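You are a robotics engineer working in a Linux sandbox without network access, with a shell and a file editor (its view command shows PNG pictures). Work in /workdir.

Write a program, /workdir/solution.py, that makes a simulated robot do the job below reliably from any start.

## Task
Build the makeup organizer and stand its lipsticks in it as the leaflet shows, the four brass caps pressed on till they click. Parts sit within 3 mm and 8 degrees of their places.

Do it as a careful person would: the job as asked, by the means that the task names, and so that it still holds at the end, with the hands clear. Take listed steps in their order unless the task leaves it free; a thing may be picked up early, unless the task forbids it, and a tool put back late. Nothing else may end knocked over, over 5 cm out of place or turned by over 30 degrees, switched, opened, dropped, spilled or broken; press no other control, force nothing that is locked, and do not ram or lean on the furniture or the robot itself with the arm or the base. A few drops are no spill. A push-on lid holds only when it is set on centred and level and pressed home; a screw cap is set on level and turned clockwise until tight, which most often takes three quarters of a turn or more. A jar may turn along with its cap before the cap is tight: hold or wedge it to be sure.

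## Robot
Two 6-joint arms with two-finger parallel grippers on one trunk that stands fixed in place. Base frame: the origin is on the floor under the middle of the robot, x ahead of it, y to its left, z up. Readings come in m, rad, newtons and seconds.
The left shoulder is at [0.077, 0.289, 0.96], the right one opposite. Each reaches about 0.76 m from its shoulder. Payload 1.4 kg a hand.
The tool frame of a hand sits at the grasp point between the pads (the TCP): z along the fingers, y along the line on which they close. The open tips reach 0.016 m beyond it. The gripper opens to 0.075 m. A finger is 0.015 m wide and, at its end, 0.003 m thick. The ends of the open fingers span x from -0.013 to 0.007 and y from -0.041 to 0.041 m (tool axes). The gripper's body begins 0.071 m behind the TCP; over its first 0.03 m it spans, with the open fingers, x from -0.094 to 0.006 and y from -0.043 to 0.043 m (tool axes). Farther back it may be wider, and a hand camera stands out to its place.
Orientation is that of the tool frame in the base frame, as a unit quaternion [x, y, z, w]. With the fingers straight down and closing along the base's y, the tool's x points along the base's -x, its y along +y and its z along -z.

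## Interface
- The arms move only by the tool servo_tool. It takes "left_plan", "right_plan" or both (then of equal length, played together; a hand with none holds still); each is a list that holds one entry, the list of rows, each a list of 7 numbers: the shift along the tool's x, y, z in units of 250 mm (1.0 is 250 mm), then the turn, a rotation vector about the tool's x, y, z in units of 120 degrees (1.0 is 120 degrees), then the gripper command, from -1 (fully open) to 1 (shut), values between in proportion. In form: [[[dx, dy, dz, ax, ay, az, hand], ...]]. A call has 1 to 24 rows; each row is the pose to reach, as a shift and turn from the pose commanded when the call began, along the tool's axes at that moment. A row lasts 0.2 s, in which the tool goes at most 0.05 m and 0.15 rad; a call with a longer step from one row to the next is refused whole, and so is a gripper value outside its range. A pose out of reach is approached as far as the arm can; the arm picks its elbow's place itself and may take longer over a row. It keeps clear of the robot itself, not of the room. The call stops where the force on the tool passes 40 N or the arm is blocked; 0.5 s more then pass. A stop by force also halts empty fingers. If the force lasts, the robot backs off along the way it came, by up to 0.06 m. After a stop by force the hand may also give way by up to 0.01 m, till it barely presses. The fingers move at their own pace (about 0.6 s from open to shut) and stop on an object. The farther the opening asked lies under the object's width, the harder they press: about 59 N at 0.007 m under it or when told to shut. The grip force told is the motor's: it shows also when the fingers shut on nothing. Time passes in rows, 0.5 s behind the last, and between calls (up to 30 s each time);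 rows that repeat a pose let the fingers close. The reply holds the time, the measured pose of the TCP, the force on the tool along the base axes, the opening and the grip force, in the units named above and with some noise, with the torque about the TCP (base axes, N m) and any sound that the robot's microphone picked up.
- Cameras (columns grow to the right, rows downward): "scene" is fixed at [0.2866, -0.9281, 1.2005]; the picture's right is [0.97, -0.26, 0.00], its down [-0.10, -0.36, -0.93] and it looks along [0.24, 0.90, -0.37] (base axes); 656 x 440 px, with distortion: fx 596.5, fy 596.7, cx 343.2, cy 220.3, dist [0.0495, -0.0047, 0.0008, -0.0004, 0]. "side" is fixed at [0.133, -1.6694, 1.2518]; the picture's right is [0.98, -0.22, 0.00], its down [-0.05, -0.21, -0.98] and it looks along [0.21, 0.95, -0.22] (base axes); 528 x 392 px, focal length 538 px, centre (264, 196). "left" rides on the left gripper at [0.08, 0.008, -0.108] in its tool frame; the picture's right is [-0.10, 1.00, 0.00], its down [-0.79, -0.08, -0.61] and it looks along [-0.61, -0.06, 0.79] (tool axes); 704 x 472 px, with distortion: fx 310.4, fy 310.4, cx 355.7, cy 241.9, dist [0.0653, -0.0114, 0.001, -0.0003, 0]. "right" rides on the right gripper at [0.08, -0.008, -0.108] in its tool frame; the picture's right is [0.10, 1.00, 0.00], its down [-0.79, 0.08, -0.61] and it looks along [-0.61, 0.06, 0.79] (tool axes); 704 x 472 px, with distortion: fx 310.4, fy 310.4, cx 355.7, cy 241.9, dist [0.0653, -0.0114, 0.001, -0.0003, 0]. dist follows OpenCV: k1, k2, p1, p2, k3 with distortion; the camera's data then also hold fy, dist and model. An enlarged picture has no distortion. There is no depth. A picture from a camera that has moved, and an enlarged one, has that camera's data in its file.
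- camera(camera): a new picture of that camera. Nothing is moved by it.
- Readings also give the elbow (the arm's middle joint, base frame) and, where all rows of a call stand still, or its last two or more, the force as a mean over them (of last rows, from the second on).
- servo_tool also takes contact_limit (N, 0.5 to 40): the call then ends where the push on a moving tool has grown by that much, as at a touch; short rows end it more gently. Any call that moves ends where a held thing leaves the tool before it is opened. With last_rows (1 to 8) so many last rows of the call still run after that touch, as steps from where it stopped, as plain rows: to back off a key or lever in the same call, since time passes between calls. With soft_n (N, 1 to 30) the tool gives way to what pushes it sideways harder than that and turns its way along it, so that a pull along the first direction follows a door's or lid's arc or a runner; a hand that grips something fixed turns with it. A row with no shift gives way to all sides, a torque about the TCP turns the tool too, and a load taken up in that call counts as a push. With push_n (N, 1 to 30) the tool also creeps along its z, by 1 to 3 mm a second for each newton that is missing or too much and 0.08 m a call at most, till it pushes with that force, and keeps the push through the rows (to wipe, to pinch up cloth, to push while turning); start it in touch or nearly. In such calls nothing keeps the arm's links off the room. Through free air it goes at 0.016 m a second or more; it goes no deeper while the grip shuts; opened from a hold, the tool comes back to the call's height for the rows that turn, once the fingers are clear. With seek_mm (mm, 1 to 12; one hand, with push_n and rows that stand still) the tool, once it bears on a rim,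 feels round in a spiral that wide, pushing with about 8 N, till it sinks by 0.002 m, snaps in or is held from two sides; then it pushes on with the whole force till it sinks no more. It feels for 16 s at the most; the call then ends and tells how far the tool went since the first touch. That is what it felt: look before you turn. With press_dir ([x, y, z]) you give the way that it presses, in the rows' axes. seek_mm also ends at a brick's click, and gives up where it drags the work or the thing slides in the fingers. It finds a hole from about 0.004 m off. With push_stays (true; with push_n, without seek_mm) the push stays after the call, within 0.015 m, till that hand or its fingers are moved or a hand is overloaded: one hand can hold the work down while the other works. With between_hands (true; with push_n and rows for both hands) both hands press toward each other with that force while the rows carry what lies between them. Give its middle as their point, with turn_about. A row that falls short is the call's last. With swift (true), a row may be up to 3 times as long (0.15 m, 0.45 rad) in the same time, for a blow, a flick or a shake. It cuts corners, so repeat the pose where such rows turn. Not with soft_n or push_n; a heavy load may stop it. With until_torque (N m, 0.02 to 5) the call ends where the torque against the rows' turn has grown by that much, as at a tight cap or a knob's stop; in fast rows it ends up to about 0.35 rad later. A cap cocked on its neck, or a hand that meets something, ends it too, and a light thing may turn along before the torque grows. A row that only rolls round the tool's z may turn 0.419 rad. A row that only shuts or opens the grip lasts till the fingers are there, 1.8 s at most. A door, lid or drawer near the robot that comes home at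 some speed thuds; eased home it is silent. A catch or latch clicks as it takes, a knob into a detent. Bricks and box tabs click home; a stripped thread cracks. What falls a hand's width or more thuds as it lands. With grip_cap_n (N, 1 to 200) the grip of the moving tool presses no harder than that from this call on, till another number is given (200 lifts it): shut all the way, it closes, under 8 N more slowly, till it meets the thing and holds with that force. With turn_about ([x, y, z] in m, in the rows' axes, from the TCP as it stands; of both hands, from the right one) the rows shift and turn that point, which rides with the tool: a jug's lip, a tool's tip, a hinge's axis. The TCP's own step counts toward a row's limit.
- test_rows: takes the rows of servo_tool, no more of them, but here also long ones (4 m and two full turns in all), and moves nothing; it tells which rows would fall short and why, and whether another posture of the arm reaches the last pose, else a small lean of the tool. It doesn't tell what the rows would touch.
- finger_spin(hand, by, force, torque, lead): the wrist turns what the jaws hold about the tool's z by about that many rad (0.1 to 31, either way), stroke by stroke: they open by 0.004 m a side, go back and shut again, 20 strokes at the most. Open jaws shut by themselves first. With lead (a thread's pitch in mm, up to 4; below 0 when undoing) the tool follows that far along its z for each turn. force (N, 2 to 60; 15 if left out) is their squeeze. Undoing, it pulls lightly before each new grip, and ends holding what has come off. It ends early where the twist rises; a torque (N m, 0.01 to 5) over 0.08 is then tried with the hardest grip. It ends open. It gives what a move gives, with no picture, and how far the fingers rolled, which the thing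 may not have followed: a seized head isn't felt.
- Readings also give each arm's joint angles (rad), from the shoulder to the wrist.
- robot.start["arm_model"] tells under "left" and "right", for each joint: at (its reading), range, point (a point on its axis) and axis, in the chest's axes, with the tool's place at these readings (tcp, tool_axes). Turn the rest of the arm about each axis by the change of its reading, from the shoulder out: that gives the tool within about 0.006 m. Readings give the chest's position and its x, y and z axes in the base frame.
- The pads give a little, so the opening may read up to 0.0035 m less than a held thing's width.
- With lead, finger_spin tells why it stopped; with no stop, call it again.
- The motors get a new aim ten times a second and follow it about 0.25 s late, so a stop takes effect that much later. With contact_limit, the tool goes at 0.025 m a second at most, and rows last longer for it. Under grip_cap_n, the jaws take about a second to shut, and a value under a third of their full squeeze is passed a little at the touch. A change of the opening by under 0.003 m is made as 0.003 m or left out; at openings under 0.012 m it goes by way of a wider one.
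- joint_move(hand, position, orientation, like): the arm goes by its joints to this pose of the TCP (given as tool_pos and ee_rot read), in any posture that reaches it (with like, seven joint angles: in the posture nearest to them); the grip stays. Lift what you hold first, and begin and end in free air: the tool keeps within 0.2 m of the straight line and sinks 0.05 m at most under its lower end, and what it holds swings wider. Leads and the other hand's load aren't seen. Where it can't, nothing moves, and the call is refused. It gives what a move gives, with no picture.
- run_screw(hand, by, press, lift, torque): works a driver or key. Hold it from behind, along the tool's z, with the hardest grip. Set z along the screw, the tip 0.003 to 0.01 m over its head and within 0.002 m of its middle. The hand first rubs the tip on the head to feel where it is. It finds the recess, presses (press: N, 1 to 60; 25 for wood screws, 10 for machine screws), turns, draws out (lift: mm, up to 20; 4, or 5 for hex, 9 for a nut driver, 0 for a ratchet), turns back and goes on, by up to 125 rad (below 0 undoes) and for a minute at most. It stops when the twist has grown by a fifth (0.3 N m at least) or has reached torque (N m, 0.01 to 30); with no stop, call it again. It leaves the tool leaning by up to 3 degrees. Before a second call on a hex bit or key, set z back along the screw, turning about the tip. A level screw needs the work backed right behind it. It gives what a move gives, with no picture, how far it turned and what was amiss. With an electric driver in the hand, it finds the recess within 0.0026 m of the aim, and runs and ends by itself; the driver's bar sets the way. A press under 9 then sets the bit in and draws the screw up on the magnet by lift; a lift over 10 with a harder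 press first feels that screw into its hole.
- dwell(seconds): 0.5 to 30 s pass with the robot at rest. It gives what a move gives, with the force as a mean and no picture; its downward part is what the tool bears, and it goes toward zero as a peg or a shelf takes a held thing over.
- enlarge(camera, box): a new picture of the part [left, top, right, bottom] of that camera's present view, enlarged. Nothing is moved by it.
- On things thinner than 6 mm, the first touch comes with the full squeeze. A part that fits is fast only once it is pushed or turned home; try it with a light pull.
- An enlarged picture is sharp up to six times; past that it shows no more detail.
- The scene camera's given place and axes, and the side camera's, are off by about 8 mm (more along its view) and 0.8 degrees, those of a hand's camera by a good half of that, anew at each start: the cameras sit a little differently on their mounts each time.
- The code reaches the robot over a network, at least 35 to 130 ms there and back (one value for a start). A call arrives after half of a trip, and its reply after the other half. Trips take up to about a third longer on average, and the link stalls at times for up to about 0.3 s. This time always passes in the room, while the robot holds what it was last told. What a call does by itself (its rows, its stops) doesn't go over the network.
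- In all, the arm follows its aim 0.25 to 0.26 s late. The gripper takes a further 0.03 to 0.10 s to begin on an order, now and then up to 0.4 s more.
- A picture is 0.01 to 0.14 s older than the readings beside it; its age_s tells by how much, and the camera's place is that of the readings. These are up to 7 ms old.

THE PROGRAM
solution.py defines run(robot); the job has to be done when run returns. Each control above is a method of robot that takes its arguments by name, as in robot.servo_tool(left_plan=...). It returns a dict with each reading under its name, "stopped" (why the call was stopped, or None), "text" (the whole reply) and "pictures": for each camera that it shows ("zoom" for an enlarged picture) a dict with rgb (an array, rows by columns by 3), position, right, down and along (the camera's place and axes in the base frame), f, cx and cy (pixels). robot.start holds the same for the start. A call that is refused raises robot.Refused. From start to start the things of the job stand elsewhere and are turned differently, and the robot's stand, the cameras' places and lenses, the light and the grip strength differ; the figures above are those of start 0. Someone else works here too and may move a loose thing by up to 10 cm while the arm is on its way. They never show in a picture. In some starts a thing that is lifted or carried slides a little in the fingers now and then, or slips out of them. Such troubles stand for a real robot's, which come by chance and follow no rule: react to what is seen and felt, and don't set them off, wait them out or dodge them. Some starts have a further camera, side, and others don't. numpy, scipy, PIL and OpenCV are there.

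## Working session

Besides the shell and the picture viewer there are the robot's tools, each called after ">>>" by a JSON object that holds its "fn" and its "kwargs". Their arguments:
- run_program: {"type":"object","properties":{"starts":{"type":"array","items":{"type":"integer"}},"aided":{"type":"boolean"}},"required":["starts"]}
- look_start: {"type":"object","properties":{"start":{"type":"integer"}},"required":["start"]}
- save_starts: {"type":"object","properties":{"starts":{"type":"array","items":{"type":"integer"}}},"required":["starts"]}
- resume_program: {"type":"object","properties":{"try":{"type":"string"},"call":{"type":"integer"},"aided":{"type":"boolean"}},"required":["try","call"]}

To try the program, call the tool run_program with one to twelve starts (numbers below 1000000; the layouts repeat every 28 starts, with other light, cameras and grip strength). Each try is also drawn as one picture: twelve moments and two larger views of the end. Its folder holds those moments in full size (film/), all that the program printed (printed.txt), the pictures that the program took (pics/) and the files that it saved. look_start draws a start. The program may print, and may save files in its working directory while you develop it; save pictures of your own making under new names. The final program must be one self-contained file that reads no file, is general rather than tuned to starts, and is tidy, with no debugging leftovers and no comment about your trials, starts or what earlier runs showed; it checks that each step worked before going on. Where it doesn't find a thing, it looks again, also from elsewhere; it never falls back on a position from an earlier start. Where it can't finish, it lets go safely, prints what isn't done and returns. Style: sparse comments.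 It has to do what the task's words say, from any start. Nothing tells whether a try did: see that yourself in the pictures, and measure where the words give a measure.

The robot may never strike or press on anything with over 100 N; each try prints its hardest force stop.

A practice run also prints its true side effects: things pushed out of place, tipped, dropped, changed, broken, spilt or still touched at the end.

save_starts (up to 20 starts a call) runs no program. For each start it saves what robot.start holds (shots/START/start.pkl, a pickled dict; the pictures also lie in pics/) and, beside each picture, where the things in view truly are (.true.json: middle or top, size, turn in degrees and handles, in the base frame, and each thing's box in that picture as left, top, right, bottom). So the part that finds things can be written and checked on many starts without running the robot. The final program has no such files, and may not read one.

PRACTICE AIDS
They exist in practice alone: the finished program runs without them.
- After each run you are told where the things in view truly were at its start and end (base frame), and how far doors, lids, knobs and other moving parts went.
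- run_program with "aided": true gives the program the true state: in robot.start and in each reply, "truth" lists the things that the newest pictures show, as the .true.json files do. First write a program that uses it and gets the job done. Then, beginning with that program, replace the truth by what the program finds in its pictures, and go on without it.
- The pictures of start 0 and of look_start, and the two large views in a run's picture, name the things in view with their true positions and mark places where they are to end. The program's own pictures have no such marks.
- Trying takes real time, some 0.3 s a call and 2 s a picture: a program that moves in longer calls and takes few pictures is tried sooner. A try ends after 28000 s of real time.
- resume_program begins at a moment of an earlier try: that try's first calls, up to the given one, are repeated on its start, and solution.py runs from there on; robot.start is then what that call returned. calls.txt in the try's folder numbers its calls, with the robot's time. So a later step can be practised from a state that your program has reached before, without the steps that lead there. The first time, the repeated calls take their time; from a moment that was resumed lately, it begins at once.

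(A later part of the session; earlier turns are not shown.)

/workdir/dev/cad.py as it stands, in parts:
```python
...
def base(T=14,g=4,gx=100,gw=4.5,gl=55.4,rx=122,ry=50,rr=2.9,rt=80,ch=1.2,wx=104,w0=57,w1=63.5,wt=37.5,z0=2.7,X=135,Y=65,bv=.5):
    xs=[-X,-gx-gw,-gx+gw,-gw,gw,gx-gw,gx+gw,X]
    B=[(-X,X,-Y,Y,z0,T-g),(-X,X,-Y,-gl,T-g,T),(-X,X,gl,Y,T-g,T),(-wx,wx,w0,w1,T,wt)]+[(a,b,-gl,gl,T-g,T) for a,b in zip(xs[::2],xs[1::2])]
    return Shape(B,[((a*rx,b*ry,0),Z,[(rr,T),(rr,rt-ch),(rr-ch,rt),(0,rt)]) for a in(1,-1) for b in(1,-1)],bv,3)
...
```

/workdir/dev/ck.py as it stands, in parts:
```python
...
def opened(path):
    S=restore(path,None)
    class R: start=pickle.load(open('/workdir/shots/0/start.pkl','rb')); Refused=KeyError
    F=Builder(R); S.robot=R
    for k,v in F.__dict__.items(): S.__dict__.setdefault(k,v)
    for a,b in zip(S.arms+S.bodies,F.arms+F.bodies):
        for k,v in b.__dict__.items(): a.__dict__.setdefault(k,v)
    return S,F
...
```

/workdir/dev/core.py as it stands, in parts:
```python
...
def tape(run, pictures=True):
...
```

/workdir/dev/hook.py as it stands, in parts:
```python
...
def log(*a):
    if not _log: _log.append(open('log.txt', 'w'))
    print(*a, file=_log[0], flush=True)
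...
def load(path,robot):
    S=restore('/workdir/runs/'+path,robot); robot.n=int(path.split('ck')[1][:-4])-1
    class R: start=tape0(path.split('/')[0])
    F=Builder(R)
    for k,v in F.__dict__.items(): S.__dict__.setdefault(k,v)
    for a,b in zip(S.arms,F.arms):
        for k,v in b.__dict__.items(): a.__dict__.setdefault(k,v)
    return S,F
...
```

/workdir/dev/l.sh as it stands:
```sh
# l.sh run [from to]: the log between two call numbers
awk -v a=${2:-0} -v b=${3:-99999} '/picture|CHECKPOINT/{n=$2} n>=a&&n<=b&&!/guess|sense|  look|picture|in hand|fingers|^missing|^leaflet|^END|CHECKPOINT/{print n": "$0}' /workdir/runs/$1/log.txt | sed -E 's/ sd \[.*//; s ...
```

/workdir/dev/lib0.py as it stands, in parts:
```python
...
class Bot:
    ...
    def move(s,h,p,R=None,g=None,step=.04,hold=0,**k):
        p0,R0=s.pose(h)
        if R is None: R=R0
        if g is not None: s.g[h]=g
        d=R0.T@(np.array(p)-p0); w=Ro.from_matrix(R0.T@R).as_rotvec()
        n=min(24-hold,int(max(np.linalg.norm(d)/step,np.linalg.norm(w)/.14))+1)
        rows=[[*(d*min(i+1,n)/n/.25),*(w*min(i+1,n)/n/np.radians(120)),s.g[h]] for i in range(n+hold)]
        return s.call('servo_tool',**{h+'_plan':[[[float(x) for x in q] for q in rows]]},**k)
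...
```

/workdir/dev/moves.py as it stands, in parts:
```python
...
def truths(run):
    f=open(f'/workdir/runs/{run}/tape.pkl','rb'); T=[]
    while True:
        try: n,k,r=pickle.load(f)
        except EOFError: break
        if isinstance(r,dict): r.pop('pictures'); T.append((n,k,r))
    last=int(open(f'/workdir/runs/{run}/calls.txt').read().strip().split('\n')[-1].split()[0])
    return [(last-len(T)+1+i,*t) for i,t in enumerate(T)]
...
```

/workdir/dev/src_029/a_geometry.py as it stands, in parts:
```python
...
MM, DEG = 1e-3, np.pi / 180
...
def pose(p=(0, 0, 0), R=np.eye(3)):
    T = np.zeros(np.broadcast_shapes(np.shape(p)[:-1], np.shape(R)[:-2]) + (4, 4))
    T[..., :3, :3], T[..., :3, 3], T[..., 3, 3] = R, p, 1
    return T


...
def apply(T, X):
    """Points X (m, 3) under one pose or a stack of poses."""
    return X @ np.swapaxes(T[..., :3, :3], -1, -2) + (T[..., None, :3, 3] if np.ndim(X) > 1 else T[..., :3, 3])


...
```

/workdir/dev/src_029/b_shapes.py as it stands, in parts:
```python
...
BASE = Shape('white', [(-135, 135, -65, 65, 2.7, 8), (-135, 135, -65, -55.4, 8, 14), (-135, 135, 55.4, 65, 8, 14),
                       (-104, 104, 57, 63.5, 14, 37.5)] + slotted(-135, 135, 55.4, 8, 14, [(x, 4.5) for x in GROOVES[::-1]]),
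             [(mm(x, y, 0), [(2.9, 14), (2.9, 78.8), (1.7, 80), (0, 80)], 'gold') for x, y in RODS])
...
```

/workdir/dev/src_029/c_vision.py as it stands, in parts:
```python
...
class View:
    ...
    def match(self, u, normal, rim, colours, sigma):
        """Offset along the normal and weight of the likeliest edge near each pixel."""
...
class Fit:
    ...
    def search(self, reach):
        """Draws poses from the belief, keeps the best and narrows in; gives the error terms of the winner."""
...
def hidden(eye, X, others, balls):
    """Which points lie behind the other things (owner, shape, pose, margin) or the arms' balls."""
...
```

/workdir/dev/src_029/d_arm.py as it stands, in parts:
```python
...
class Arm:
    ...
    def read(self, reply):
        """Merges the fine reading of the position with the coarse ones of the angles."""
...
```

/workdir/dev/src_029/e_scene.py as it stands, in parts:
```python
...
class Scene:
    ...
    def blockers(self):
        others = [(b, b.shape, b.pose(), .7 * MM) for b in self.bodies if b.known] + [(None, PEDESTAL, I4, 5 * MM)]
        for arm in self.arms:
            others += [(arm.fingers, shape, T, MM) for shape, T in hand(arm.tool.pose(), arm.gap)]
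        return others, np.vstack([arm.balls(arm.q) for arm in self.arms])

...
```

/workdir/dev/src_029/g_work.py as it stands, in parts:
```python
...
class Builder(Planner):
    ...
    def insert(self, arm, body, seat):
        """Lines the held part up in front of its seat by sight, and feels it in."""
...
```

```bash
cd /workdir; awk '/picture/{n=$2} {print n": "$0}' runs/029_start13/log.txt | sed -n 232,244p | cut -c1-200; ls runs/029_start13/o16*.jpg runs/029_start13/o17*; cat dev/mont.py; python - <<'E'
import pickle
f=open('/workdir/runs/029_start13/tape.pkl','rb')
n,kw,r=pickle.load(f)
for t in r['truth']: print({k:(v if not isinstance(v,list) else [round(x,3) if isinstance(x,float) else x for x in v]) for k,v in t.items() if k in('name','middle','top','turn','turn_deg')})
E
```

```text
160: CHECKPOINT 160  cpu 108 rss 278
160: site: stay 25.0 best 25.0 ideal 25.0
160: plan cap right row 22 tilt 20 skew 0 0 cost 2.2 1.8 7.5 park [ 0.48 -0.52] 0 []
162:   picture 162
162:   look right base 0.79/435 drawer 0.53/5 wall 0.39/96 red lips 0.51/149 cap 0.60/23 cap 0.62/50 cap 0.70/40
163:   picture 163
165:   picture 165
166:   picture 166
166: TROUBLE the cap is not where it was
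166:   look right base 0.96/103
169:   picture 169
169:   look right wall 0.95/3 red lips 0.72/28
171:   picture 171
runs/029_start13/o160.jpg
runs/029_start13/o162.jpg
runs/029_start13/o163.jpg
runs/029_start13/o165.jpg
runs/029_start13/o166.jpg
runs/029_start13/o169.jpg
runs/029_start13/o171.jpg
runs/029_start13/o173.jpg
runs/029_start13/o176.jpg
runs/029_start13/o178.jpg
import sys,cv2,numpy as np,os
# mont.py out cols width files...
out,cols,w=sys.argv[1],int(sys.argv[2]),int(sys.argv[3]); fs=sys.argv[4:]
ims=[]
for f in fs:
    im=cv2.imread(f); h=int(w*472/704)
    im=cv2.resize(im,(w,h),interpolation=cv2.INTER_AREA if im.shape[1]>w else cv2.INTER_CUBIC)
    cv2.putText(im,os.path.basename(f)[:-4],(4,14),0,.5,(0,255,255),1,cv2.LINE_AA); ims.append(im)
while len(ims)%cols: ims.append(ims[0]*0)
cv2.imwrite(out,np.vstack([np.hstack(ims[i:i+cols]) for i in range(0,len(ims),cols)]))
{'name': 'organizer base'}
{'name': 'bamboo wall panel'}
{'name': 'bamboo wall panel'}
{'name': 'bamboo wall panel'}
{'name': 'organizer deck'}
{'name': 'small pink drawer'}
{'name': 'small pink drawer'}
{'name': 'long divider'}
{'name': 'short divider'}
{'name': 'short divider'}
{'name': 'framed mirror panel'}
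{'name': 'green brush cup'}
{'name': 'red lipstick tube'}
{'name': 'purple lipstick tube'}
{'name': 'orange lipstick tube'}
{'name': 'brass rod cap'}
```

```bash
cd /workdir; R=runs/029_start13; python dev/mont.py /tmp/m.jpg 2 700 $R/o162.jpg $R/o163.jpg $R/o165.jpg $R/o160.jpg
```

```text
(no output)
```

View /tmp/m.jpg

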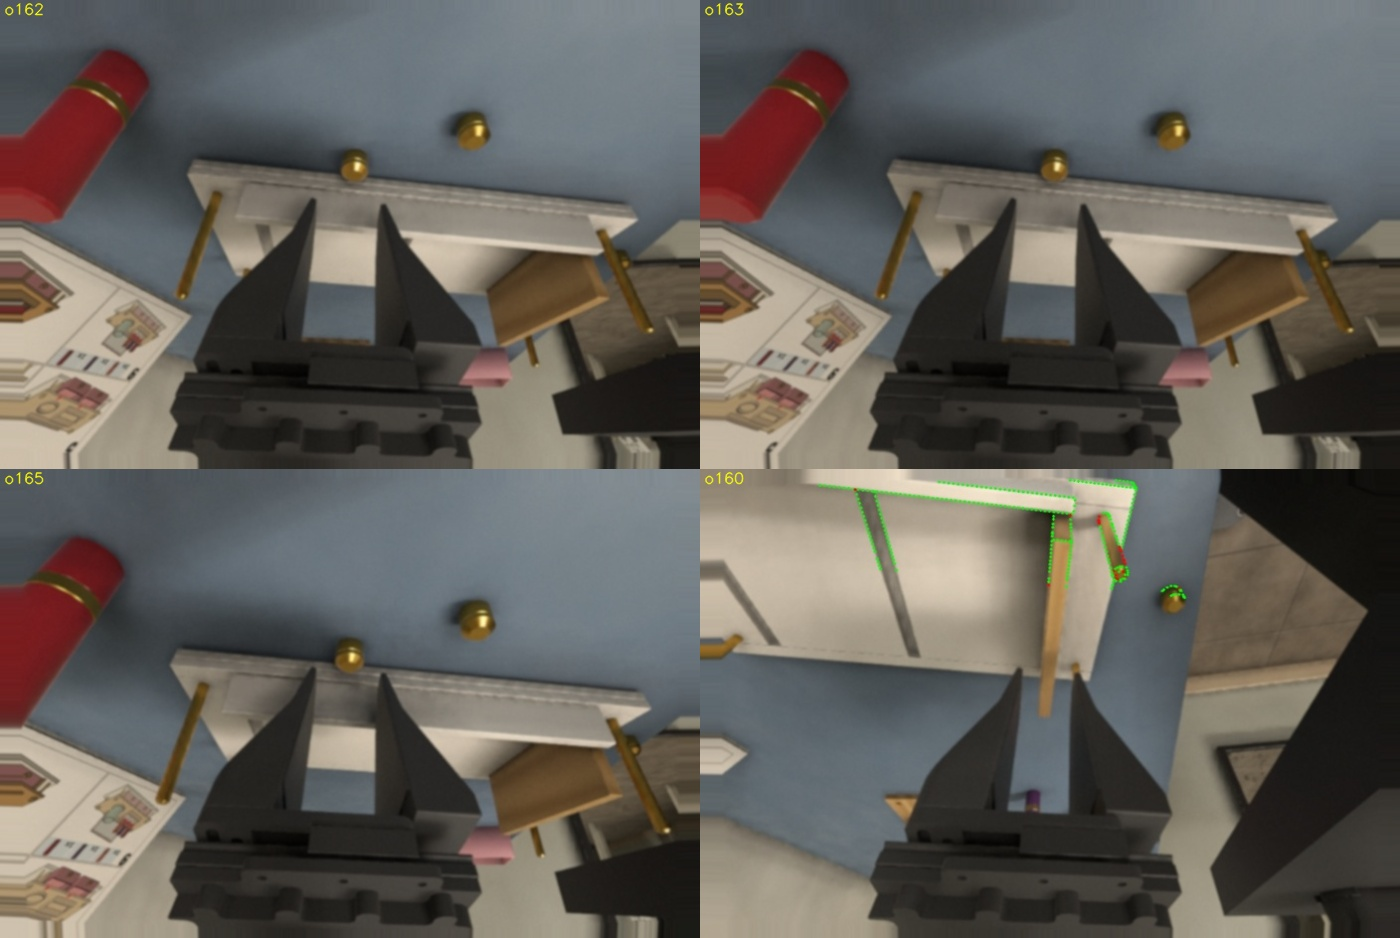

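```bash
cd /workdir; cat dev/ck.py; ls runs/029_start13/snap16* runs/029_start13/snap7*
```

```text
# offline access to checkpoints
exec(open('/workdir/dev/sim.py').read().split("if __name__")[0])
import glob,os
exec(open('/workdir/dev/hook.py').read().split('_look = Scene.look')[0].replace('def log(','def _unused(').replace('globals()','ns'))
class Recorder: pass
def opened(path):
    S=restore(path,None)
    class R: start=pickle.load(open('/workdir/shots/0/start.pkl','rb')); Refused=KeyError
    F=Builder(R); S.robot=R
    for k,v in F.__dict__.items(): S.__dict__.setdefault(k,v)
    for a,b in zip(S.arms+S.bodies,F.arms+F.bodies):
        for k,v in b.__dict__.items(): a.__dict__.setdefault(k,v)
    return S,F
def surveyed(s):
    run=[r for r in glob.glob(f'/workdir/runs/02[123]_start{s}')][0]
    S,F=opened(min(glob.glob(run+'/ck*.pkl'),key=lambda p:int(p.split('ck')[-1][:-4])))
    m=dict(zip(F.bodies,S.bodies)); S.seats={m[b]:x for b,x in F.seats.items()}
    for x in S.seats.values(): x.parent=m[x.parent]
    return S
def draw(S,name,extra=()):
    im=np.full((900,560,3),255,np.uint8); px=lambda P:np.c_[(P[:,0]-.1)*640,(.7-P[:,1])*640].astype(np.int32)
    m=S.table_mask(); [cv2.circle(im,tuple(map(int,u)),2,(235,225,215),-1) for u in px(GRID[m])]
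    for b in S.bodies:
        if b.known:
            H=cv2.convexHull(px(apply(b.pose(),b.shape.hull))); cv2.polylines(im,[H],True,(0,0,200) if b.shape is CAP else (0,0,0),1)
            if b.parent is None: cv2.putText(im,b.name[:6],tuple(map(int,H[:,0].mean(0))),0,.4,(200,0,0))
    for P in extra: cv2.polylines(im,[cv2.convexHull(px(P))],True,(0,160,0),1)
    cv2.imwrite(name,im)
runs/029_start13/snap162.pkl
runs/029_start13/snap165.pkl
runs/029_start13/snap166.pkl
runs/029_start13/snap169.pkl
runs/029_start13/snap71.pkl
runs/029_start13/snap711.pkl
runs/029_start13/snap748.pkl
runs/029_start13/snap750.pkl
runs/029_start13/snap751.pkl
runs/029_start13/snap752.pkl
runs/029_start13/snap763.pkl
runs/029_start13/snap781.pkl
```

```bash
cd /workdir; cat > /tmp/t.py <<'E'
exec(open('/workdir/dev/ck.py').read())
import re
for run,ns_ in (('029_start13',(162,165,748,750,763,781)),('029_start0',None),('029_start3',None),('029_start6',None),('029_start9',None)):
  if ns_ is None:
    L=open(f'/workdir/runs/{run}/log.txt').read().split('\n'); n=0; ns_=[]
    for l in L:
        m=re.search(r'picture (\d+)',l)
        if m: n=int(m[1])
        if 'not where' in l: ns_.append(n)
    ns_=ns_[:3]
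  for n in ns_:
    p=f'/workdir/runs/{run}/snap{n}.pkl'
    if not os.path.exists(p): print(run,n,'none'); continue
    S,F=opened(p); arm=S.move.arm; eye=arm.camera.pose()[:3,3]
    others,balls=S.blockers(); d=np.linalg.norm(balls-eye,axis=1)
    X=apply(S.move.body.pose(),S.move.body.shape.cloud) if not arm.held else apply(S.base.pose(),BASE.cloud)
    print(run,n,S.move.body.name,'near balls',[(k,round(x*1000)) for k,x in enumerate(d) if x<.1],'by balls %.2f'%hidden(eye,X,[],balls).mean(),[(getattr(o[0],'name',None),round(hidden(eye,X,[o],balls[:0]).mean(),2)) for o in others if hidden(eye,X,[o],balls[:0]).mean()>.3], 'q',arm.q/DEG)
E
python /tmp/t.py 2>&1 | cut -c1-250
```

```text
029_start13 162 cap near balls [] by balls 0.00 [('cap', np.float64(0.43)), ('fingers', np.float64(1.0))] q [ 18.95  35.45 101.71  31.39  72.21 -54.7 ]
029_start13 165 cap near balls [] by balls 0.00 [('cap', np.float64(0.41)), ('fingers', np.float64(1.0))] q [ 19.11  37.71 102.78  28.2   71.96 -54.16]
029_start13 748 cup near balls [] by balls 0.00 [('base', np.float64(0.34)), ('deck', np.float64(0.68))] q [ 38.44  23.31  92.24  47.92  76.53 -32.48]
029_start13 750 cup near balls [] by balls 0.00 [('base', np.float64(0.35)), ('deck', np.float64(0.68))] q [ 39.06  24.51  92.05  47.49  77.76 -31.68]
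029_start13 763 mirror near balls [] by balls 0.00 [] q [ -2.86  50.    60.24  34.15  63.23 -45.49]
029_start13 781 mirror near balls [] by balls 0.00 [('base', np.float64(0.41)), ('deck', np.float64(0.84))] q [ 43.12   6.32 115.23  27.44 130.57  47.49]
029_start0 307 cap near balls [] by balls 0.00 [('deck', np.float64(0.82)), ('cap', np.float64(0.39))] q [ 13.53  35.98 111.    39.49  91.04  88.35]
029_start3 258 none
029_start3 264 none
029_start3 468 none
029_start6 283 none
029_start6 290 none
029_start6 345 none
029_start9 260 none
029_start9 266 none
029_start9 291 deck near balls [] by balls 0.00 [('base', np.float64(0.42)), ('deck', np.float64(0.93))] q [ 44.52  43.5   79.17   9.58 108.54  17.02]
```

```bash
cd /workdir; cat dev/final.py | head -40; python - <<'E'
import re,glob,numpy as np
np.set_printoptions(precision=1,suppress=True,linewidth=200)
for run in sorted(glob.glob('runs/029_start*'),key=lambda r:int(r.split('start')[1])):
    L=open(run+'/log.txt').read().split('\n'); out=[]; k=0
    for l in L:
        m=re.match(r'plan (.*) (left|right) row',l)
        if m: arm=m[2]
        m=re.match(r'took (.*) miss',l)
        if m: name=m[1]; k=0
        if 'in hand' in l:
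            k+=1
            if k==2 and name in('wall','long divider','short divider','mirror'):
                v=np.array(l.split('[')[1].split(']')[0].split(),float); out.append('%s%s %.1f/%.1f/%.1f'%(arm[0].upper(),name[0],v[1],v[3],v[5]))
    print(run[9:],' | '.join(out[:9]))
E
```

```text
# final.py batch: true places of the parts in the base's frame at the last time each was seen
import sys,glob,numpy as np
sys.path.insert(0,'/workdir/dev'); from moves import truths
WANT={'wall':[(100,0),(0,0),(-100,0)],'deck':[(0,0)],'drawer':[(50,-5.4),(-50,-5.4)],'long':[(-42,-14)],'short':[(-27.6,-14),(-56.4,-14)],'mirror':[(0,46)],'cup':[(58,-12)],'red':[(-70.9,-28.4)],'purple':[(-42,-28.4)],'orange':[(-13.1,-28.4)],'cap':[(x,y) for x in (122,-122) for y in (50,-50)]}
def rel(t,b):
    a=np.radians(b['yaw']); d=(np.array(t['centre'])-b['centre'])*1000
    return np.array([d[0]*np.cos(a)+d[1]*np.sin(a),-d[0]*np.sin(a)+d[1]*np.cos(a),t['centre'][2]*1000,(t['yaw']-b['yaw']+45)%90-45,t['tilt']])
if __name__=='__main__':
  for run in sorted(glob.glob(f'/workdir/runs/{sys.argv[1]}_start*'),key=lambda r:int(r.split('start')[1])):
    if len(sys.argv)>2 and run.split('start')[1] not in sys.argv[2:]: continue
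    last={}
    for i,n,k,r in truths(run.split('/')[-1]):
        T=r.get('truth',[]); b=[t for t in T if 'base' in t['name']]
        for t in T if b else ():
            kind=[w for w in WANT if w in t['name']]
            if kind:
                v=rel(t,b[0]); e=[v[:2]-w for w in WANT[kind[0]]]; j=np.argmin(np.linalg.norm(e,axis=1))
                if np.linalg.norm(e[j])<40 and v[2]>765: last[kind[0],j]=np.r_[e[j],v[2:]]
    print(run.split('/')[-1],' | '.join('%s %.1f %.1f %.0f%s t%.0f'%(k[0],*v[:3],' y%.0f'%v[3] if k[0] not in ('cup','cap','red','purple','orange') else '',v[4]) for k,v in sorted(last.items()) if np.hypot(*v[:2])>1.2 or v[4]>1.5 or k[0]=='drawer'))
start0 Rw 0.1/0.4/0.3 | Rw 0.3/0.6/-0.1 | Rw 0.4/0.7/0.0 | Rl -0.4/0.2/0.5 | Rs 0.1/0.5/0.0 | Rs 0.2/0.4/-0.1 | Rm 0.7/0.7/0.1
start1 Rw 0.1/-0.2/-0.2 | Rw 0.1/-0.1/-0.3 | Rw 0.1/-0.9/-0.6 | Rl -0.4/-0.3/0.0 | Rs -0.3/-0.5/0.1 | Rs -0.4/-0.4/0.2 | Rm 0.8/0.4/-0.3
start3 Rw 0.1/0.2/0.0 | Rw 0.0/0.1/0.3 | Rw -0.1/-0.1/-0.0 | Rl -0.2/0.0/0.4 | Rs -0.3/-0.2/0.0 | Rs -0.2/-0.1/0.4 | Rm 0.6/0.3/0.2
start4 Rw 0.1/0.3/0.3 | Rw 0.0/0.0/0.1 | Rw -0.2/-0.2/0.7 | Rl -1.0/-1.5/-0.9 | Rs 0.1/0.2/0.5 | Rs 0.1/0.4/0.6 | Rm -0.1/0.1/0.2
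start5 Lw 0.2/0.0/-0.4 | Rw -0.2/-0.7/0.2 | Rw 0.3/0.4/-0.1 | Rl 0.5/-3.6/-2.4 | Rs 0.2/0.6/0.1 | Rs 0.1/0.7/0.3 | Rs -0.0/0.5/0.6 | Rs -0.0/0.5/0.5
start6 Rw 0.1/-0.1/-0.4 | Rw 0.1/-0.1/-0.1 | Rw 0.0/-0.1/0.2
start9 Rw 0.1/0.2/0.1 | Rw -0.1/-0.1/0.0 | Rw -0.1/-0.4/0.0
start10 Rw 0.0/0.2/-0.1 | Rw -0.6/-0.9/0.0 | Rw 0.4/0.6/-0.4 | Rl 0.1/0.3/-0.2 | Rs -0.1/0.1/-0.4 | Rs 0.3/0.5/-0.5 | Rm 0.8/0.8/-0.2
start11 Lw -0.1/-0.1/-0.4 | Lw -0.0/0.2/-0.3 | Lw -0.2/-0.4/-0.2 | Ll 0.1/0.6/-0.1 | Ls 0.1/-0.1/-0.2 | Ls 0.2/-0.1/-0.1 | Lm -0.5/-0.3/-0.1
start13 Rw -0.3/-0.3/0.1 | Rw -0.1/-0.5/-0.2 | Rw -0.0/-0.1/0.1 | Rs -0.1/-0.1/0.1 | Rs -0.1/-0.3/-0.0 | Rm 0.5/0.3/0.2
start14 Rw 0.2/-0.2/0.3 | Rw 0.2/-0.2/0.2 | Rw 0.0/0.0/0.4 | Rl -0.3/-0.3/0.6 | Rs -0.1/0.0/0.4 | Rs -0.1/-0.1/-0.0 | Rm 0.0/0.2/0.5
start15 Rw -0.1/-0.3/0.6 | Rw -0.0/-0.0/0.5 | Rw -0.4/-1.1/0.3 | Lw -0.0/0.3/0.1 | Rl -0.2/0.0/1.3 | Rs 0.2/0.5/0.4 | Rs 0.2/0.5/0.3 | Rm 0.6/0.6/0.4
```

```bash
cd /workdir; for s in 0 3 4 10 11 14 15; do echo "== $s"; grep "^placed.*lipstick\|^END.*lipstick" runs/029_start$s/log.txt | tail -7 | sed -E 's/([0-9]\.[0-9])[0-9]+/\1/g; s/ +/ /g' | awk '{printf "%s; ", $0} END{print ""}' | sed 's/lipstick //g'; done; python dev/final.py 029 0 3 4 10 11 14 15 | cut -c1-600
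```

```text
== 0
placed orange [ 3.8 -1.3 0.1 0.0 -0.2 0. ]; placed purple [-0.0 -0.3 0.1 -0.0 -0.1 -0. ]; placed orange [ 2.0 -0.9 0.0 -0.1 0.2 0. ]; placed red [-0.1 -1.4 0.0 0.3 0.1 -0. ]; END red True [-0.1 -1.4 0.0 0.3 0.1 -0. ]; END purple True [ 0.4 -0.0 -0.5 -0.2 0.1 0. ]; END orange True [ 1.9 -1.0 -0.4 -0.2 0.3 0. ]; 
== 3
placed purple [-3.5 0.7 0.0 -0.1 0.0 0. ]; placed purple [ 0.4 0.3 -0.3 -0.4 2.0 0.0]; placed orange [ 2.6 -0.6 -0.3 0.3 1.0 -0. ]; placed red [ 2.4 -0.4 -0.0 -0.0 0.3 0. ]; END red True [ 2.4 -0.4 -0.0 -0.0 0.3 0. ]; END purple True [ 1.9 0.5 -0.6 -0.0 0.5 0. ]; END orange True [-0.0 0.6 -1.4 0.7 1.3 -0.0]; 
== 4
placed orange [ 4.0 -2.2 0.0 0.1 0.0 -0. ]; placed purple [-1.2 -1.3 0.0 -0.1 -0.1 -0. ]; placed red [-1.7 -0.0 -0.0 0.0 -0.2 0. ]; placed orange [-2.0 1.2 0.0 0.0 -0.2 0. ]; END red True [-1.0 -0.4 -0.3 -0.5 -0.6 -0. ]; END purple True [-0.6 -0.1 -0.4 0.1 -0.6 0. ]; END orange True [-2.0 1.2 0.0 0.0 -0.2 0. ]; 
== 10
placed orange [ 1.9 -0.6 0.0 -0.0 -0.3 -0. ]; placed purple [ 0.9 0.4 -0.0 0.1 0.3 -0. ]; placed red [ 1.9 -0.2 -0.0 -0.1 0.1 0. ]; placed orange [ 0.4 1.3 0.0 -0.1 -0.0 -0. ]; END red True [ 1.3 -0.1 -0.0 -0.2 -0.0 -0. ]; END purple True [ 1.0 0.6 0.1 0.0 0.0 -0. ]; END orange True [ 0.4 1.3 0.0 -0.1 -0.0 -0. ]; 
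== 11
placed purple [-2.6 -1.5 0.0 -0.0 -0.0 -0. ]; placed purple [-2.0 -1.9 0.0 0.1 -0.1 0. ]; placed red [-0.2 1.1 0.0 -0.1 0.2 0. ]; placed orange [-1.0 0.3 0.0 0.1 -0.0 0. ]; END red True [-0.6 0.5 -0.3 -0.7 -0.0 -0. ]; END purple True [-1.8 -2.1 -0.3 0.0 -0.0 0. ]; END orange True [-1.0 0.3 0.0 0.1 -0.0 0. ]; 
== 14
placed orange [ 2.0 -1.1 0.2 -0.0 0.1 0. ]; placed purple [-1.4 0.0 0.1 -0.1 -0.2 -0. ]; placed orange [-0.4 -0.4 0.0 0.1 -0.1 0. ]; placed red [-2.1 0.4 -0.1 -0.2 0.4 0. ]; END red True [-2.1 0.4 -0.1 -0.2 0.4 0. ]; END purple True [-1.5 0.3 0.0 0.0 -0.6 0. ]; END orange True [-0.2 -0.4 -0.1 0.0 -0.1 0. ]; 
== 15
placed purple [-2.1 2.1 -0.0 2.2 3.7 -0.0]; placed purple [ 2.1 0.0 -0.0 0.6 -0.0 0. ]; placed orange [ 1.9 0.5 -0.0 -0.0 0.3 0. ]; placed red [-2.2 -0.5 0.0 0.1 -0.1 0. ]; END red True [-2.2 -0.5 0.0 0.1 -0.1 0. ]; END purple True [ 1.7 -1.9 0.0 -0.0 -1.2 -0. ]; END orange True [ 1.1 0.2 -0.5 0.2 -0.0 0. ]; 
029_start0 cup 1.1 2.1 849 t0 | deck 0.9 1.1 819 y0 t0 | drawer -0.4 0.7 777 y0 t0 | mirror 2.0 0.3 867 y0 t0 | orange 3.5 0.5 850 t0 | purple 1.3 0.7 850 t0 | red 2.2 -0.7 850 t0 | short 1.4 0.2 829 y0 t0 | wall 1.4 -0.2 776 y0 t0
029_start3 cup -1.1 -1.2 849 t0 | long -0.5 -1.4 829 y0 t0 | mirror -2.3 -0.8 867 y1 t0 | orange 1.6 -1.3 850 t0 | purple 1.4 -0.5 850 t0 | red 0.8 -1.0 850 t0 | short -0.6 -1.3 829 y5 t1 | short -0.4 -1.4 829 y1 t0 | wall -1.1 -0.8 776 y0 t0
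029_start4 drawer -1.1 -29.7 777 y-3 t0 | drawer -0.7 0.1 777 y0 t0 | orange -1.1 0.8 850 t0 | purple -1.1 -1.3 850 t0 | red -1.5 -0.3 850 t0 | wall 0.7 -1.5 776 y0 t0
029_start10 cap 0.6 1.3 819 t0 | cup 0.6 1.8 849 t0 | deck 0.7 1.2 819 y0 t0 | drawer -1.2 0.9 777 y0 t0 | drawer -1.6 0.9 777 y0 t0 | long 1.0 0.9 829 y0 t0 | mirror 1.9 1.1 867 y0 t0 | orange 0.2 3.2 850 t0 | purple 1.4 2.0 850 t0 | red 1.5 1.5 850 t0 | short 0.9 1.7 829 y0 t0 | short 0.8 1.2 829 y0 t0 | wall 0.3 1.2 776 y0 t0
029_start11 drawer 0.0 0.7 777 y0 t0 | drawer 0.7 -0.7 777 y1 t0 | orange -0.9 1.4 850 t0 | purple -2.4 -1.3 850 t0 | red -1.0 1.3 850 t0
029_start14 drawer -0.4 -2.1 777 y0 t0 | drawer 0.4 -2.2 777 y0 t0 | purple -1.0 1.3 850 t0 | red -2.2 0.4 850 t0
029_start15 drawer -0.7 -4.5 777 y-1 t0 | drawer -1.0 -7.0 777 y-1 t0 | long 1.3 -0.3 829 y0 t0 | orange 2.0 0.1 850 t0 | purple 2.0 -2.0 850 t0 | red -1.4 -1.3 850 t0 | short 1.0 -0.9 829 y3 t0 | wall -0.9 -1.1 776 y0 t0
```

```bash
cd /workdir; for s in 3 14 15; do echo "== $s"; awk '/^plan.*lipstick.*seat/{p=1} p&&/scene \[|drive|placed|^plan/{print} /^placed/{p=0}' runs/029_start$s/log.txt | tail -24 | sed -E 's/ sd \[.*//; s/([0-9]\.[0-9])[0-9]+/\1/g; s/ +/ /g; s/drive \[[^]]*\]/d/' | cut -c1-70 | paste - - ; done
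```

```text
== 3
plan purple lipstick left row 8 tilt 42 skew 0 0 cost 0.5 0.5 1.0 seat	 scene [ 2.2 -3.1 34.1 -0.2 0.6 0. ]
 scene [-0.9 -0.1 39.7 0.1 0.7 -0. ]	 d [ 0.7 0.1 31.9 0.1 -0.2 0.1 ]
 d [ 1.9 -0.1 26.5 -0.1 -0.4 -0.1]	 d [ 1.7 0.1 17.0 -0. -0.3 0. ]
 d [ 0.3 -0.2 8.6 -0.2 -0.1 -0.2]	 d [ 0.7 0.1 3.6 -0.0 -0.3 0.0]
placed purple lipstick [ 0.4 0.3 -0.3 -0.4 2.0 0.0]	plan orange lipstick left row 12 tilt 57 skew 0 0 cost 1.1 0.9 2.0 sea
 scene [-0.2 -1.1 38.3 -0.0 0.2 0. ]	 d [-0.3 1.0 29.9 -0.0 0.1 -0.1]
 d [ 0.1 0.7 21.3 0.0 0.0 -0.0]	 d [-0.4 -0.1 13.2 -0.0 -0.0 0.2]
 d [-0.3 0.2 4.6 0.0 0.0 0.0]	placed orange lipstick [ 2.6 -0.6 -0.3 0.3 1.0 -0. ]
plan red lipstick left row 8 tilt 42 skew 0 0 cost 0.6 1.8 2.4 seat []	plan red lipstick left row 7 tilt 35 skew 0 0 cost 0.7 1.7 2.3 seat []
 scene [ 1.1 -3.7 34.3 -0.0 -0.7 -0. ]	 scene [ 0.3 1.5 33.7 0.0 -0.2 0. ]
 d [ 2.9 -0.4 22.7 -0.2 -0.6 0.1]	 d [ 1.1 -0.5 11.4 -0.1 -0.3 0.1 ]
 d [ 0.3 -0.5 3.0 -0.1 -0.1 0.1 ]	placed red lipstick [ 2.4 -0.4 -0.0 -0.0 0.3 0. ]
== 14
 d [-0.3 -0.7 15.9 0.1 -0.0 -0.0]	 d [-0.2 -2.1 8.9 -0.3 0.0 0.0]
 d [ 0.1 -0.4 4.0 -0.0 -0.0 -0.0]	placed purple lipstick [-1.4 0.0 0.1 -0.1 -0.2 -0. ]
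plan orange lipstick left row 5 tilt 20 skew 0 0 cost 0.2 0.5 0.7 seat	 scene [ 1.7 -2.1 39.8 -0.0 -1.1 -0. ]
 scene [ 1.2 0.9 39.5 0.2 -0.8 0. ]	 d [-0.4 -1.4 30.3 -0.1 -0.0 -0.0]
 d [ 0.3 -0.8 22.3 0.0 -0.1 -0.0]	 d [-0.2 -0.8 15.1 0.0 -0.0 0.0]
 d [-0.9 -0.8 7.9 -0.1 0.0 0.0]	 d [ 0.0 -0.5 4.2 -0.1 0.0 -0.0]
placed orange lipstick [-0.4 -0.4 0.0 0.1 -0.1 0. ]	plan red lipstick left row 9 tilt 47 skew 0 0 cost 0.7 0.6 1.2 seat []
 scene [ 0.4 1.5 39.1 -0.2 -0.6 -0. ]	 d [ 2.3 5.3 34.0 0.7 -0.3 -0.0]
 d [ 4.1 6.2 33.6 0.9 -0.7 -0.1]	 scene [ 1.4 2.9 41.2 0.4 -0.7 0. ]
 scene [ 0.5 1.9 40.7 0.2 -0.4 0. ]	 d [-0.2 -0.6 30.6 -0.1 0.1 -0.1]
 d [ 0.2 -0.1 22.5 -0.0 -0. 0.0]	 d [ 0.1 -0.2 12.7 -0.0 0.0 -0.2]
 d [ 0.2 -0.1 3.5 -0.1 0.0 -0.1]	placed red lipstick [-2.1 0.4 -0.1 -0.2 0.4 0. ]
== 15
 d [ 1.4 -0.4 25.7 -0.0 -0.2 0.0]	 d [ 0.7 -0.6 17.9 0.0 -0.0 0.0]
 d [ 0.8 -0.7 11. 0.0 -0.0 0.0]	 d [-0.0 -0.4 4.0 0.0 -0.0 0.0]
placed purple lipstick [ 2.1 0.0 -0.0 0.6 -0.0 0. ]	plan orange lipstick right row 5 tilt 20 skew 0 0 cost 0.2 0.4 0.6 sea
 scene [-2.6 -1.0 38.6 0.0 1.0 -0. ]	 scene [-0.4 0.8 40.4 0.1 0.4 -0. ]
 d [-0.2 0.3 28.7 -0.0 -0.0 0.1]	 d [ 0.8 -1.5 18.4 -0.2 -0.2 -0.1]
 d [ 0.9 -1.8 11. -0.3 -0.1 0.1]	 d [ 1.7 -1.1 2.0 -0.1 -0.2 -0. ]
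placed orange lipstick [ 1.9 0.5 -0.0 -0.0 0.3 0. ]	plan red lipstick left row 6 tilt 28 skew 0 0 cost 0.2 0.5 0.7 seat []
 scene [-0.3 -0.2 43.3 1.9 -1.7 0.0]	 d [-2.0 -0.1 37.1 0.5 0.2 0.0]
 d [-2.2 -0.6 32.4 0.2 0.3 0.1]	 d [-2.1 -0.4 28.7 0.3 0.2 0.1]
 d [-2.3 -0.7 23.4 0.2 0.2 0.1]	 d [-1.7 0.3 20. 0.4 0.2 0.1]
 d [-1.8 0.4 15.9 0.4 0.1 0.1]	 d [-1.4 -0.5 11.0 0.2 0.2 0.0]
 d [-1.7 -0.9 3.7 0.1 0.1 0.1]	placed red lipstick [-2.2 -0.5 0.0 0.1 -0.1 0. ]
```

```bash
cd /workdir; cat > dev/jumps.py <<'E'
# jumps.py batch: things that jumped while no hand was near
import sys,glob,numpy as np
sys.path.insert(0,'/workdir/dev'); from moves import truths
for run in sorted(glob.glob(f'/workdir/runs/{sys.argv[1]}_start*'),key=lambda r:int(r.split('start')[1])):
    last={}; hist=[]; out=[]
    for i,n,k,r in truths(run.split('/')[-1]):
        if 'left_tool_pos' in r: hist.append((i,np.array([r['left_tool_pos'],r['right_tool_pos']])))
        T=r.get('truth',[])
        for t in T:
            key=t.get('id',t['name'])
            if sum(u['name']==t['name'] for u in T)>1 and 'id' not in t: continue
            if any(w in t['name'] for w in('cap','wall panel','short','drawer')) and 'id' not in t: continue
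            c=np.array(t['centre'])
            if key in last and np.linalg.norm(c-last[key][1])>.012:
                near=min([np.linalg.norm(p-x,axis=1).min() for j,p in hist if j>=last[key][0] for x in (c,last[key][1])],default=9)
                if near>.09: out.append('%s @%d-%d d=%.0f near %.0f'%(t['name'],last[key][0],i,1000*np.linalg.norm(c-last[key][1]),near*1000))
            last[key]=(i,c)
    print(run.split('/')[-1],out[:6])
E
python dev/jumps.py 029 | cut -c1-330; grep -h "has moved\|slipped" runs/02[6-9]*/log.txt | sort | uniq -c
```

```text
029_start0 ['organizer base @151-152 d=105 near 106', 'organizer base @152-153 d=73 near 106']
029_start1 ['organizer deck @205-206 d=22 near 125', 'purple lipstick tube @1178-1179 d=59 near 126']
029_start3 []
029_start4 ['organizer base @56-57 d=41 near 95']
029_start5 ['organizer base @445-446 d=24 near 93']
029_start6 ['organizer base @182-183 d=117 near 93', 'organizer deck @320-321 d=31 near 148']
029_start9 ['organizer base @103-104 d=61 near 91', 'organizer base @105-106 d=13 near 90']
029_start10 ['organizer base @151-152 d=107 near 99']
029_start11 ['long divider @327-328 d=15 near 99']
029_start13 ['long divider @773-774 d=28 near 100']
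029_start14 []
029_start15 ['organizer base @156-157 d=113 near 97', 'organizer base @157-158 d=17 near 96']
      1 TROUBLE the mirror has moved
      1 TROUBLE the red lipstick has moved
```

```bash
cd /workdir; for p in "14 red" "3 orange" "15 purple"; do set -- $p; n=$(awk -v k="placed $2" '/picture/{n=$2} index($0,k){m=n} END{print m}' runs/029_start$1/log.txt); echo "== $1 $2 $n"; python - <<E
import sys,numpy as np
sys.path.insert(0,'dev'); from moves import truths; from final import rel
np.set_printoptions(precision=1,suppress=True)
for i,n,k,r in truths('029_start$1'):
    if $n-9<=i<=$n:
        T=r.get('truth',[]); b=[t for t in T if 'deck' in t['name']]; t=[t for t in T if '$2' in t['name']]
        a=[x for x in('left','right') if x+'_plan' in k]
        print(i,n,(a[0],len(k[a[0]+'_plan'][0]),np.array(r[a[0]+'_tool_pos'])*1000,r[a[0]+'_finger_gap']) if a else '',rel(t[0],b[0])[[0,1,2,4]] if b and t else '')
E
done
```

```text
== 14 red 852
843 servo_tool ('left', 3, array([418.9,  77.4, 891. ]), 0.0195) [-70.1 -28.2 863.    5. ]
844 servo_tool ('left', 3, array([419.1,  77.3, 881.7]), 0.0195) [-70.1 -28.2 854.    5. ]
845 servo_tool ('left', 3, array([419.8,  77.1, 881.2]), 0.0195) [-70.1 -27.2 853.    5. ]
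846 servo_tool ('left', 3, array([419.8,  77.2, 881.2]), 0.0195) [-70.1 -27.2 853.    5. ]
847 servo_tool ('left', 3, array([419.8,  77.3, 881.2]), 0.0195) [-70.1 -27.2 853.    5. ]
848 servo_tool ('left', 3, array([418.3,  76.4, 880.5]), 0.0195) [-71.1 -27.1 853.    5. ]
849 servo_tool ('left', 4, array([418.6,  77.1, 880.4]), 0.0195) [-71.1 -27.1 853.    5. ]
850 servo_tool ('left', 1, array([418.8,  77.2, 880.4]), 0.0365) [-73.1 -28.  850.    0. ]
851 servo_tool ('left', 8, array([421. ,  76.4, 917.5]), 0.0365) [-73.1 -28.  850.    0. ]
852 camera  [-73.1 -28.  850.    0. ]
== 3 orange 930
921 servo_tool ('left', 3, array([507.4,  26.4, 920.3]), 0.0196) [-13.7 -27.4 880.    5. ]
922 servo_tool ('left', 3, array([508.2,  28.8, 911.7]), 0.0196) [-13.7 -27.4 871.    5. ]
923 servo_tool ('left', 3, array([509.2,  29.1, 903.5]), 0.0196) [-14.2 -28.7 863.    5. ]
924 servo_tool ('left', 3, array([508.7,  28.8, 895. ]), 0.0196) [-13.3 -28.3 855.    5. ]
925 servo_tool ('left', 3, array([508.5,  29.3, 891.4]), 0.0196) [-13.3 -28.3 851.    5. ]
926 servo_tool ('left', 3, array([509. ,  28.7, 892.3]), 0.0196) [-14.2 -28.7 852.    5. ]
927 servo_tool ('left', 4, array([508.7,  28.7, 892.4]), 0.0196) [-13.3 -28.3 852.    5. ]
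928 servo_tool ('left', 1, array([509.5,  27.7, 893.4]), 0.0365) [-10.6 -29.2 850.    0. ]
929 servo_tool ('left', 8, array([510.3,  29.1, 928.7]), 0.0365) [-10.6 -29.2 850.    0. ]
930 camera  [-10.6 -29.2 850.    0. ]
== 15 purple 948
939 servo_tool ('right', 3, array([450.2, -11.3, 924.7]), 0.0194) [-41.4 -27.5 884.    3. ]
940 servo_tool ('right', 3, array([449.4, -12.3, 916.6]), 0.0194) [-40.3 -28.4 876.    3. ]
941 servo_tool ('right', 3, array([449. , -11.6, 908.8]), 0.0194) [-40.3 -28.4 868.    3. ]
942 servo_tool ('right', 3, array([448.9, -11.6, 901.8]), 0.0194) [-41.3 -28.5 861.    3. ]
943 servo_tool ('right', 3, array([449.3, -10.8, 894.8]), 0.0194) [-41.3 -28.5 854.    3. ]
944 servo_tool ('right', 3, array([450.7, -13. , 892.7]), 0.0194) [-41.3 -28.5 852.    3. ]
945 servo_tool ('right', 4, array([449.7, -12.5, 892.8]), 0.0194) [-41.3 -28.5 852.    3. ]
946 servo_tool ('right', 1, array([450. , -12.8, 892.9]), 0.0374) [-39.1 -30.2 850.    0. ]
947 servo_tool ('right', 8, array([450. , -12.6, 929.1]), 0.0374) [-39.1 -30.2 850.    0. ]
948 camera  [-39.1 -30.2 850.    0. ]
```

```bash
cd /workdir; for p in "14 red" "3 orange" "15 purple" "0 orange" "11 purple"; do set -- $p; n=$(awk -v k="placed $2" '/picture/{n=$2} index($0,k){m=n} END{print m}' runs/029_start$1/log.txt); echo "== $1 $2 $n"; python - <<E
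import sys,numpy as np
sys.path.insert(0,'dev'); from moves import truths; from final import rel
out=[]
for i,n,k,r in truths('029_start$1'):
    if $n-48<=i<=$n:
        T=r.get('truth',[]); t=[t for t in T if '$2' in t['name']]
        if t: out.append('%s%d/%d'%({'servo_tool':'','camera':'c','enlarge':'e'}.get(n,n),t[0]['centre'][2]*1000,t[0]['tilt']))
print(' '.join(out))
E
done; sh dev/l.sh 029_start14 806 842 | grep -v drive; awk '/picture/{n=$2} n>=806&&n<842&&/in hand|look/{print n,$0}' runs/029_start14/log.txt | cut -c1-200
```

```text
== 14 red 852
778/0 778/0 778/0 778/0 778/0 778/0 c778/0 778/0 c778/0 778/0 c778/0 778/0 778/0 778/0 778/2 804/2 c804/2 1027/9 906/2 c906/2 890/3 e890/3 e890/3 891/4 890/4 888/4 884/4 884/4 892/4 e892/4 e892/4 892/4 e892/4 e892/4 888/5 889/5 889/5 881/5 873/5 863/5 854/5 853/5 853/5 853/5 853/5 853/5 850/0 850/0 c850/0
== 3 orange 930
778/0 e778/0 e778/0 778/0 e778/0 e778/0 778/0 778/0 778/0 778/0 778/0 778/0 778/0 778/0 778/0 778/0 778/0 778/0 778/0 778/0 778/0 c778/0 778/0 c778/0 778/0 c778/0 778/0 778/0 778/0 778/1 804/1 c804/1 986/32 907/5 c907/5 889/5 e889/5 e889/5 888/5 880/5 871/5 863/5 855/5 851/5 852/5 852/5 850/0 850/0 c850/0
== 15 purple 948
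890/2 e890/2 e890/2 890/2 e890/2 e890/2 888/3 889/3 888/3 882/3 875/3 865/3 859/3 853/3 851/4 853/3 852/3 850/3 850/3 850/0 850/0 c850/0 850/0 c850/0 850/0 c850/0 850/0 850/0 850/0 895/0 c895/0 908/1 c908/1 890/2 e890/2 e890/2 890/3 890/3 890/3 884/3 876/3 868/3 861/3 854/3 852/3 852/3 850/0 850/0 c850/0
== 0 orange 755
e778/0 e778/0 778/0 778/0 778/0 778/0 778/0 778/0 778/0 778/0 778/0 778/0 778/0 778/0 778/0 778/0 778/0 c778/0 778/0 778/0 c778/0 778/0 c778/0 778/0 778/0 778/1 808/1 c808/1 1006/1 920/9 908/2 c908/2 890/2 e890/2 e890/2 891/3 891/4 888/4 881/4 873/4 866/4 858/4 856/4 853/4 852/4 853/4 850/0 850/0 c850/0
== 11 purple 807
888/2 e888/2 e888/2 890/3 890/3 889/3 881/3 873/3 865/3 858/3 855/3 853/3 853/3 850/0 850/0 c850/0 850/0 c850/0 850/0 c850/0 850/0 850/0 850/0 850/0 896/0 c896/0 922/3 908/3 c908/3 890/4 e890/4 e890/4 891/2 e891/2 e891/2 891/3 889/3 889/3 882/3 874/3 867/3 859/3 855/3 852/3 852/3 853/3 850/0 850/0 c850/0
810: placed orange lipstick [-0.4 -0.4 0.0 0.1 -0.1 0. ]
810: plan red lipstick left row 9 tilt 47 skew 0 0 cost 0.7 0.6 1.2 seat []
814: took red lipstick miss 0.9 gap 19.5 20.9
820: faint cup
823: watch [ 1.0 -26.7 55.9 0.1 -1.2 0. ]
823: faint short divider
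825: watch [ 0.4 1.5 39.1 -0.2 -0.6 -0. ]
826: scene [ 0.4 1.5 39.1 -0.2 -0.6 -0. ]
826: caught 2 [ 4.1 6.2 33.6 0.9 -0.7 -0.1]
826: faint short divider
833: watch [ 1.4 2.9 41.2 0.4 -0.7 0. ]
834: scene [ 1.4 2.9 41.2 0.4 -0.7 0. ]
834: faint short divider
836: watch [ 0.5 1.9 40.7 0.2 -0.4 0. ]
837: scene [ 0.5 1.9 40.7 0.2 -0.4 0. ]
837: passed 2 [ 0.2 -0.1 3.5 -0.1 0.0 -0.1]
837: passed 2 [ 0.2 -0.1 3.5 -0.1 0.0 -0.1]
837: faint short divider
837: faint cup
810   look left base 0.69/48 deck 0.33/14 mirror r 0.79/175 red lips 0.75/136
812   look left base 0.78/40 deck 0.20/7 mirror r 0.75/177 red lips 0.67/165
814    in hand [ 0.56 -0.04 -0.52  0.03  0.21 -0.27]
814   look left base 0.70/14 deck 0.23/6 mirror r 0.78/179 red lips 0.73/136
820    in hand [ 0.47 -0.13 -1.76 -0.03 -2.16  1.41]
820   look left deck 0.69/194 wall rac 0.87/6 mirror r 0.80/7 short di 0.71/42 short di 0.82/72 long div 0.83/48 mirror 0.63/151 cup 0.41/101 red lips 0.67/141 purple l 0.67/78 orange l 0.67/48 cap 0.
823   look left deck 0.63/297 short di 0.77/62 short di 0.47/197 long div 0.85/126 mirror 0.39/7 cup 0.31/75 red lips 0.55/175 cap 0.60/31
825   look scene base 0.75/180 deck 0.63/356 wall 0.78/1 short di 0.50/61 short di 0.53/68 long div 0.53/111 mirror 0.73/177 cup 0.59/82 red lips 0.48/71 purple l 0.34/28 orange l 0.47/37 cap 0.73/44 
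826   look left deck 0.65/312 short di 0.74/60 short di 0.45/196 long div 0.75/113 mirror 0.29/26 cup 0.34/82 red lips 0.54/175 cap 0.53/33
833   look scene base 0.77/183 deck 0.63/355 wall rac 0.63/4 wall 0.70/1 short di 0.52/56 short di 0.55/69 long div 0.55/108 mirror 0.73/181 cup 0.61/98 red lips 0.47/76 purple l 0.30/30 orange l 0.47
834   look left deck 0.65/307 short di 0.75/63 short di 0.44/197 long div 0.84/120 mirror 0.48/7 cup 0.31/70 red lips 0.53/175 cap 0.65/28
836   look scene base 0.76/181 deck 0.63/354 wall rac 0.67/4 wall 0.71/1 short di 0.51/56 short di 0.56/71 long div 0.56/108 mirror 0.72/177 cup 0.61/97 red lips 0.45/77 purple l 0.32/31 orange l 0.48
837   look left deck 0.72/328 wall rac 0.52/15 short di 0.69/31 short di 0.48/77 long div 0.66/85 mirror 0.74/123 cup 0.42/64 red lips 0.56/129 purple l 0.59/31 orange l 0.50/28 cap 0.67/17
```

```bash
cd /workdir; R=runs/029_start14; python dev/mont.py /tmp/m.jpg 2 760 $R/o820.jpg $R/o836.jpg $R/o837.jpg $R/o852.jpg
```

```text
(no output)
```

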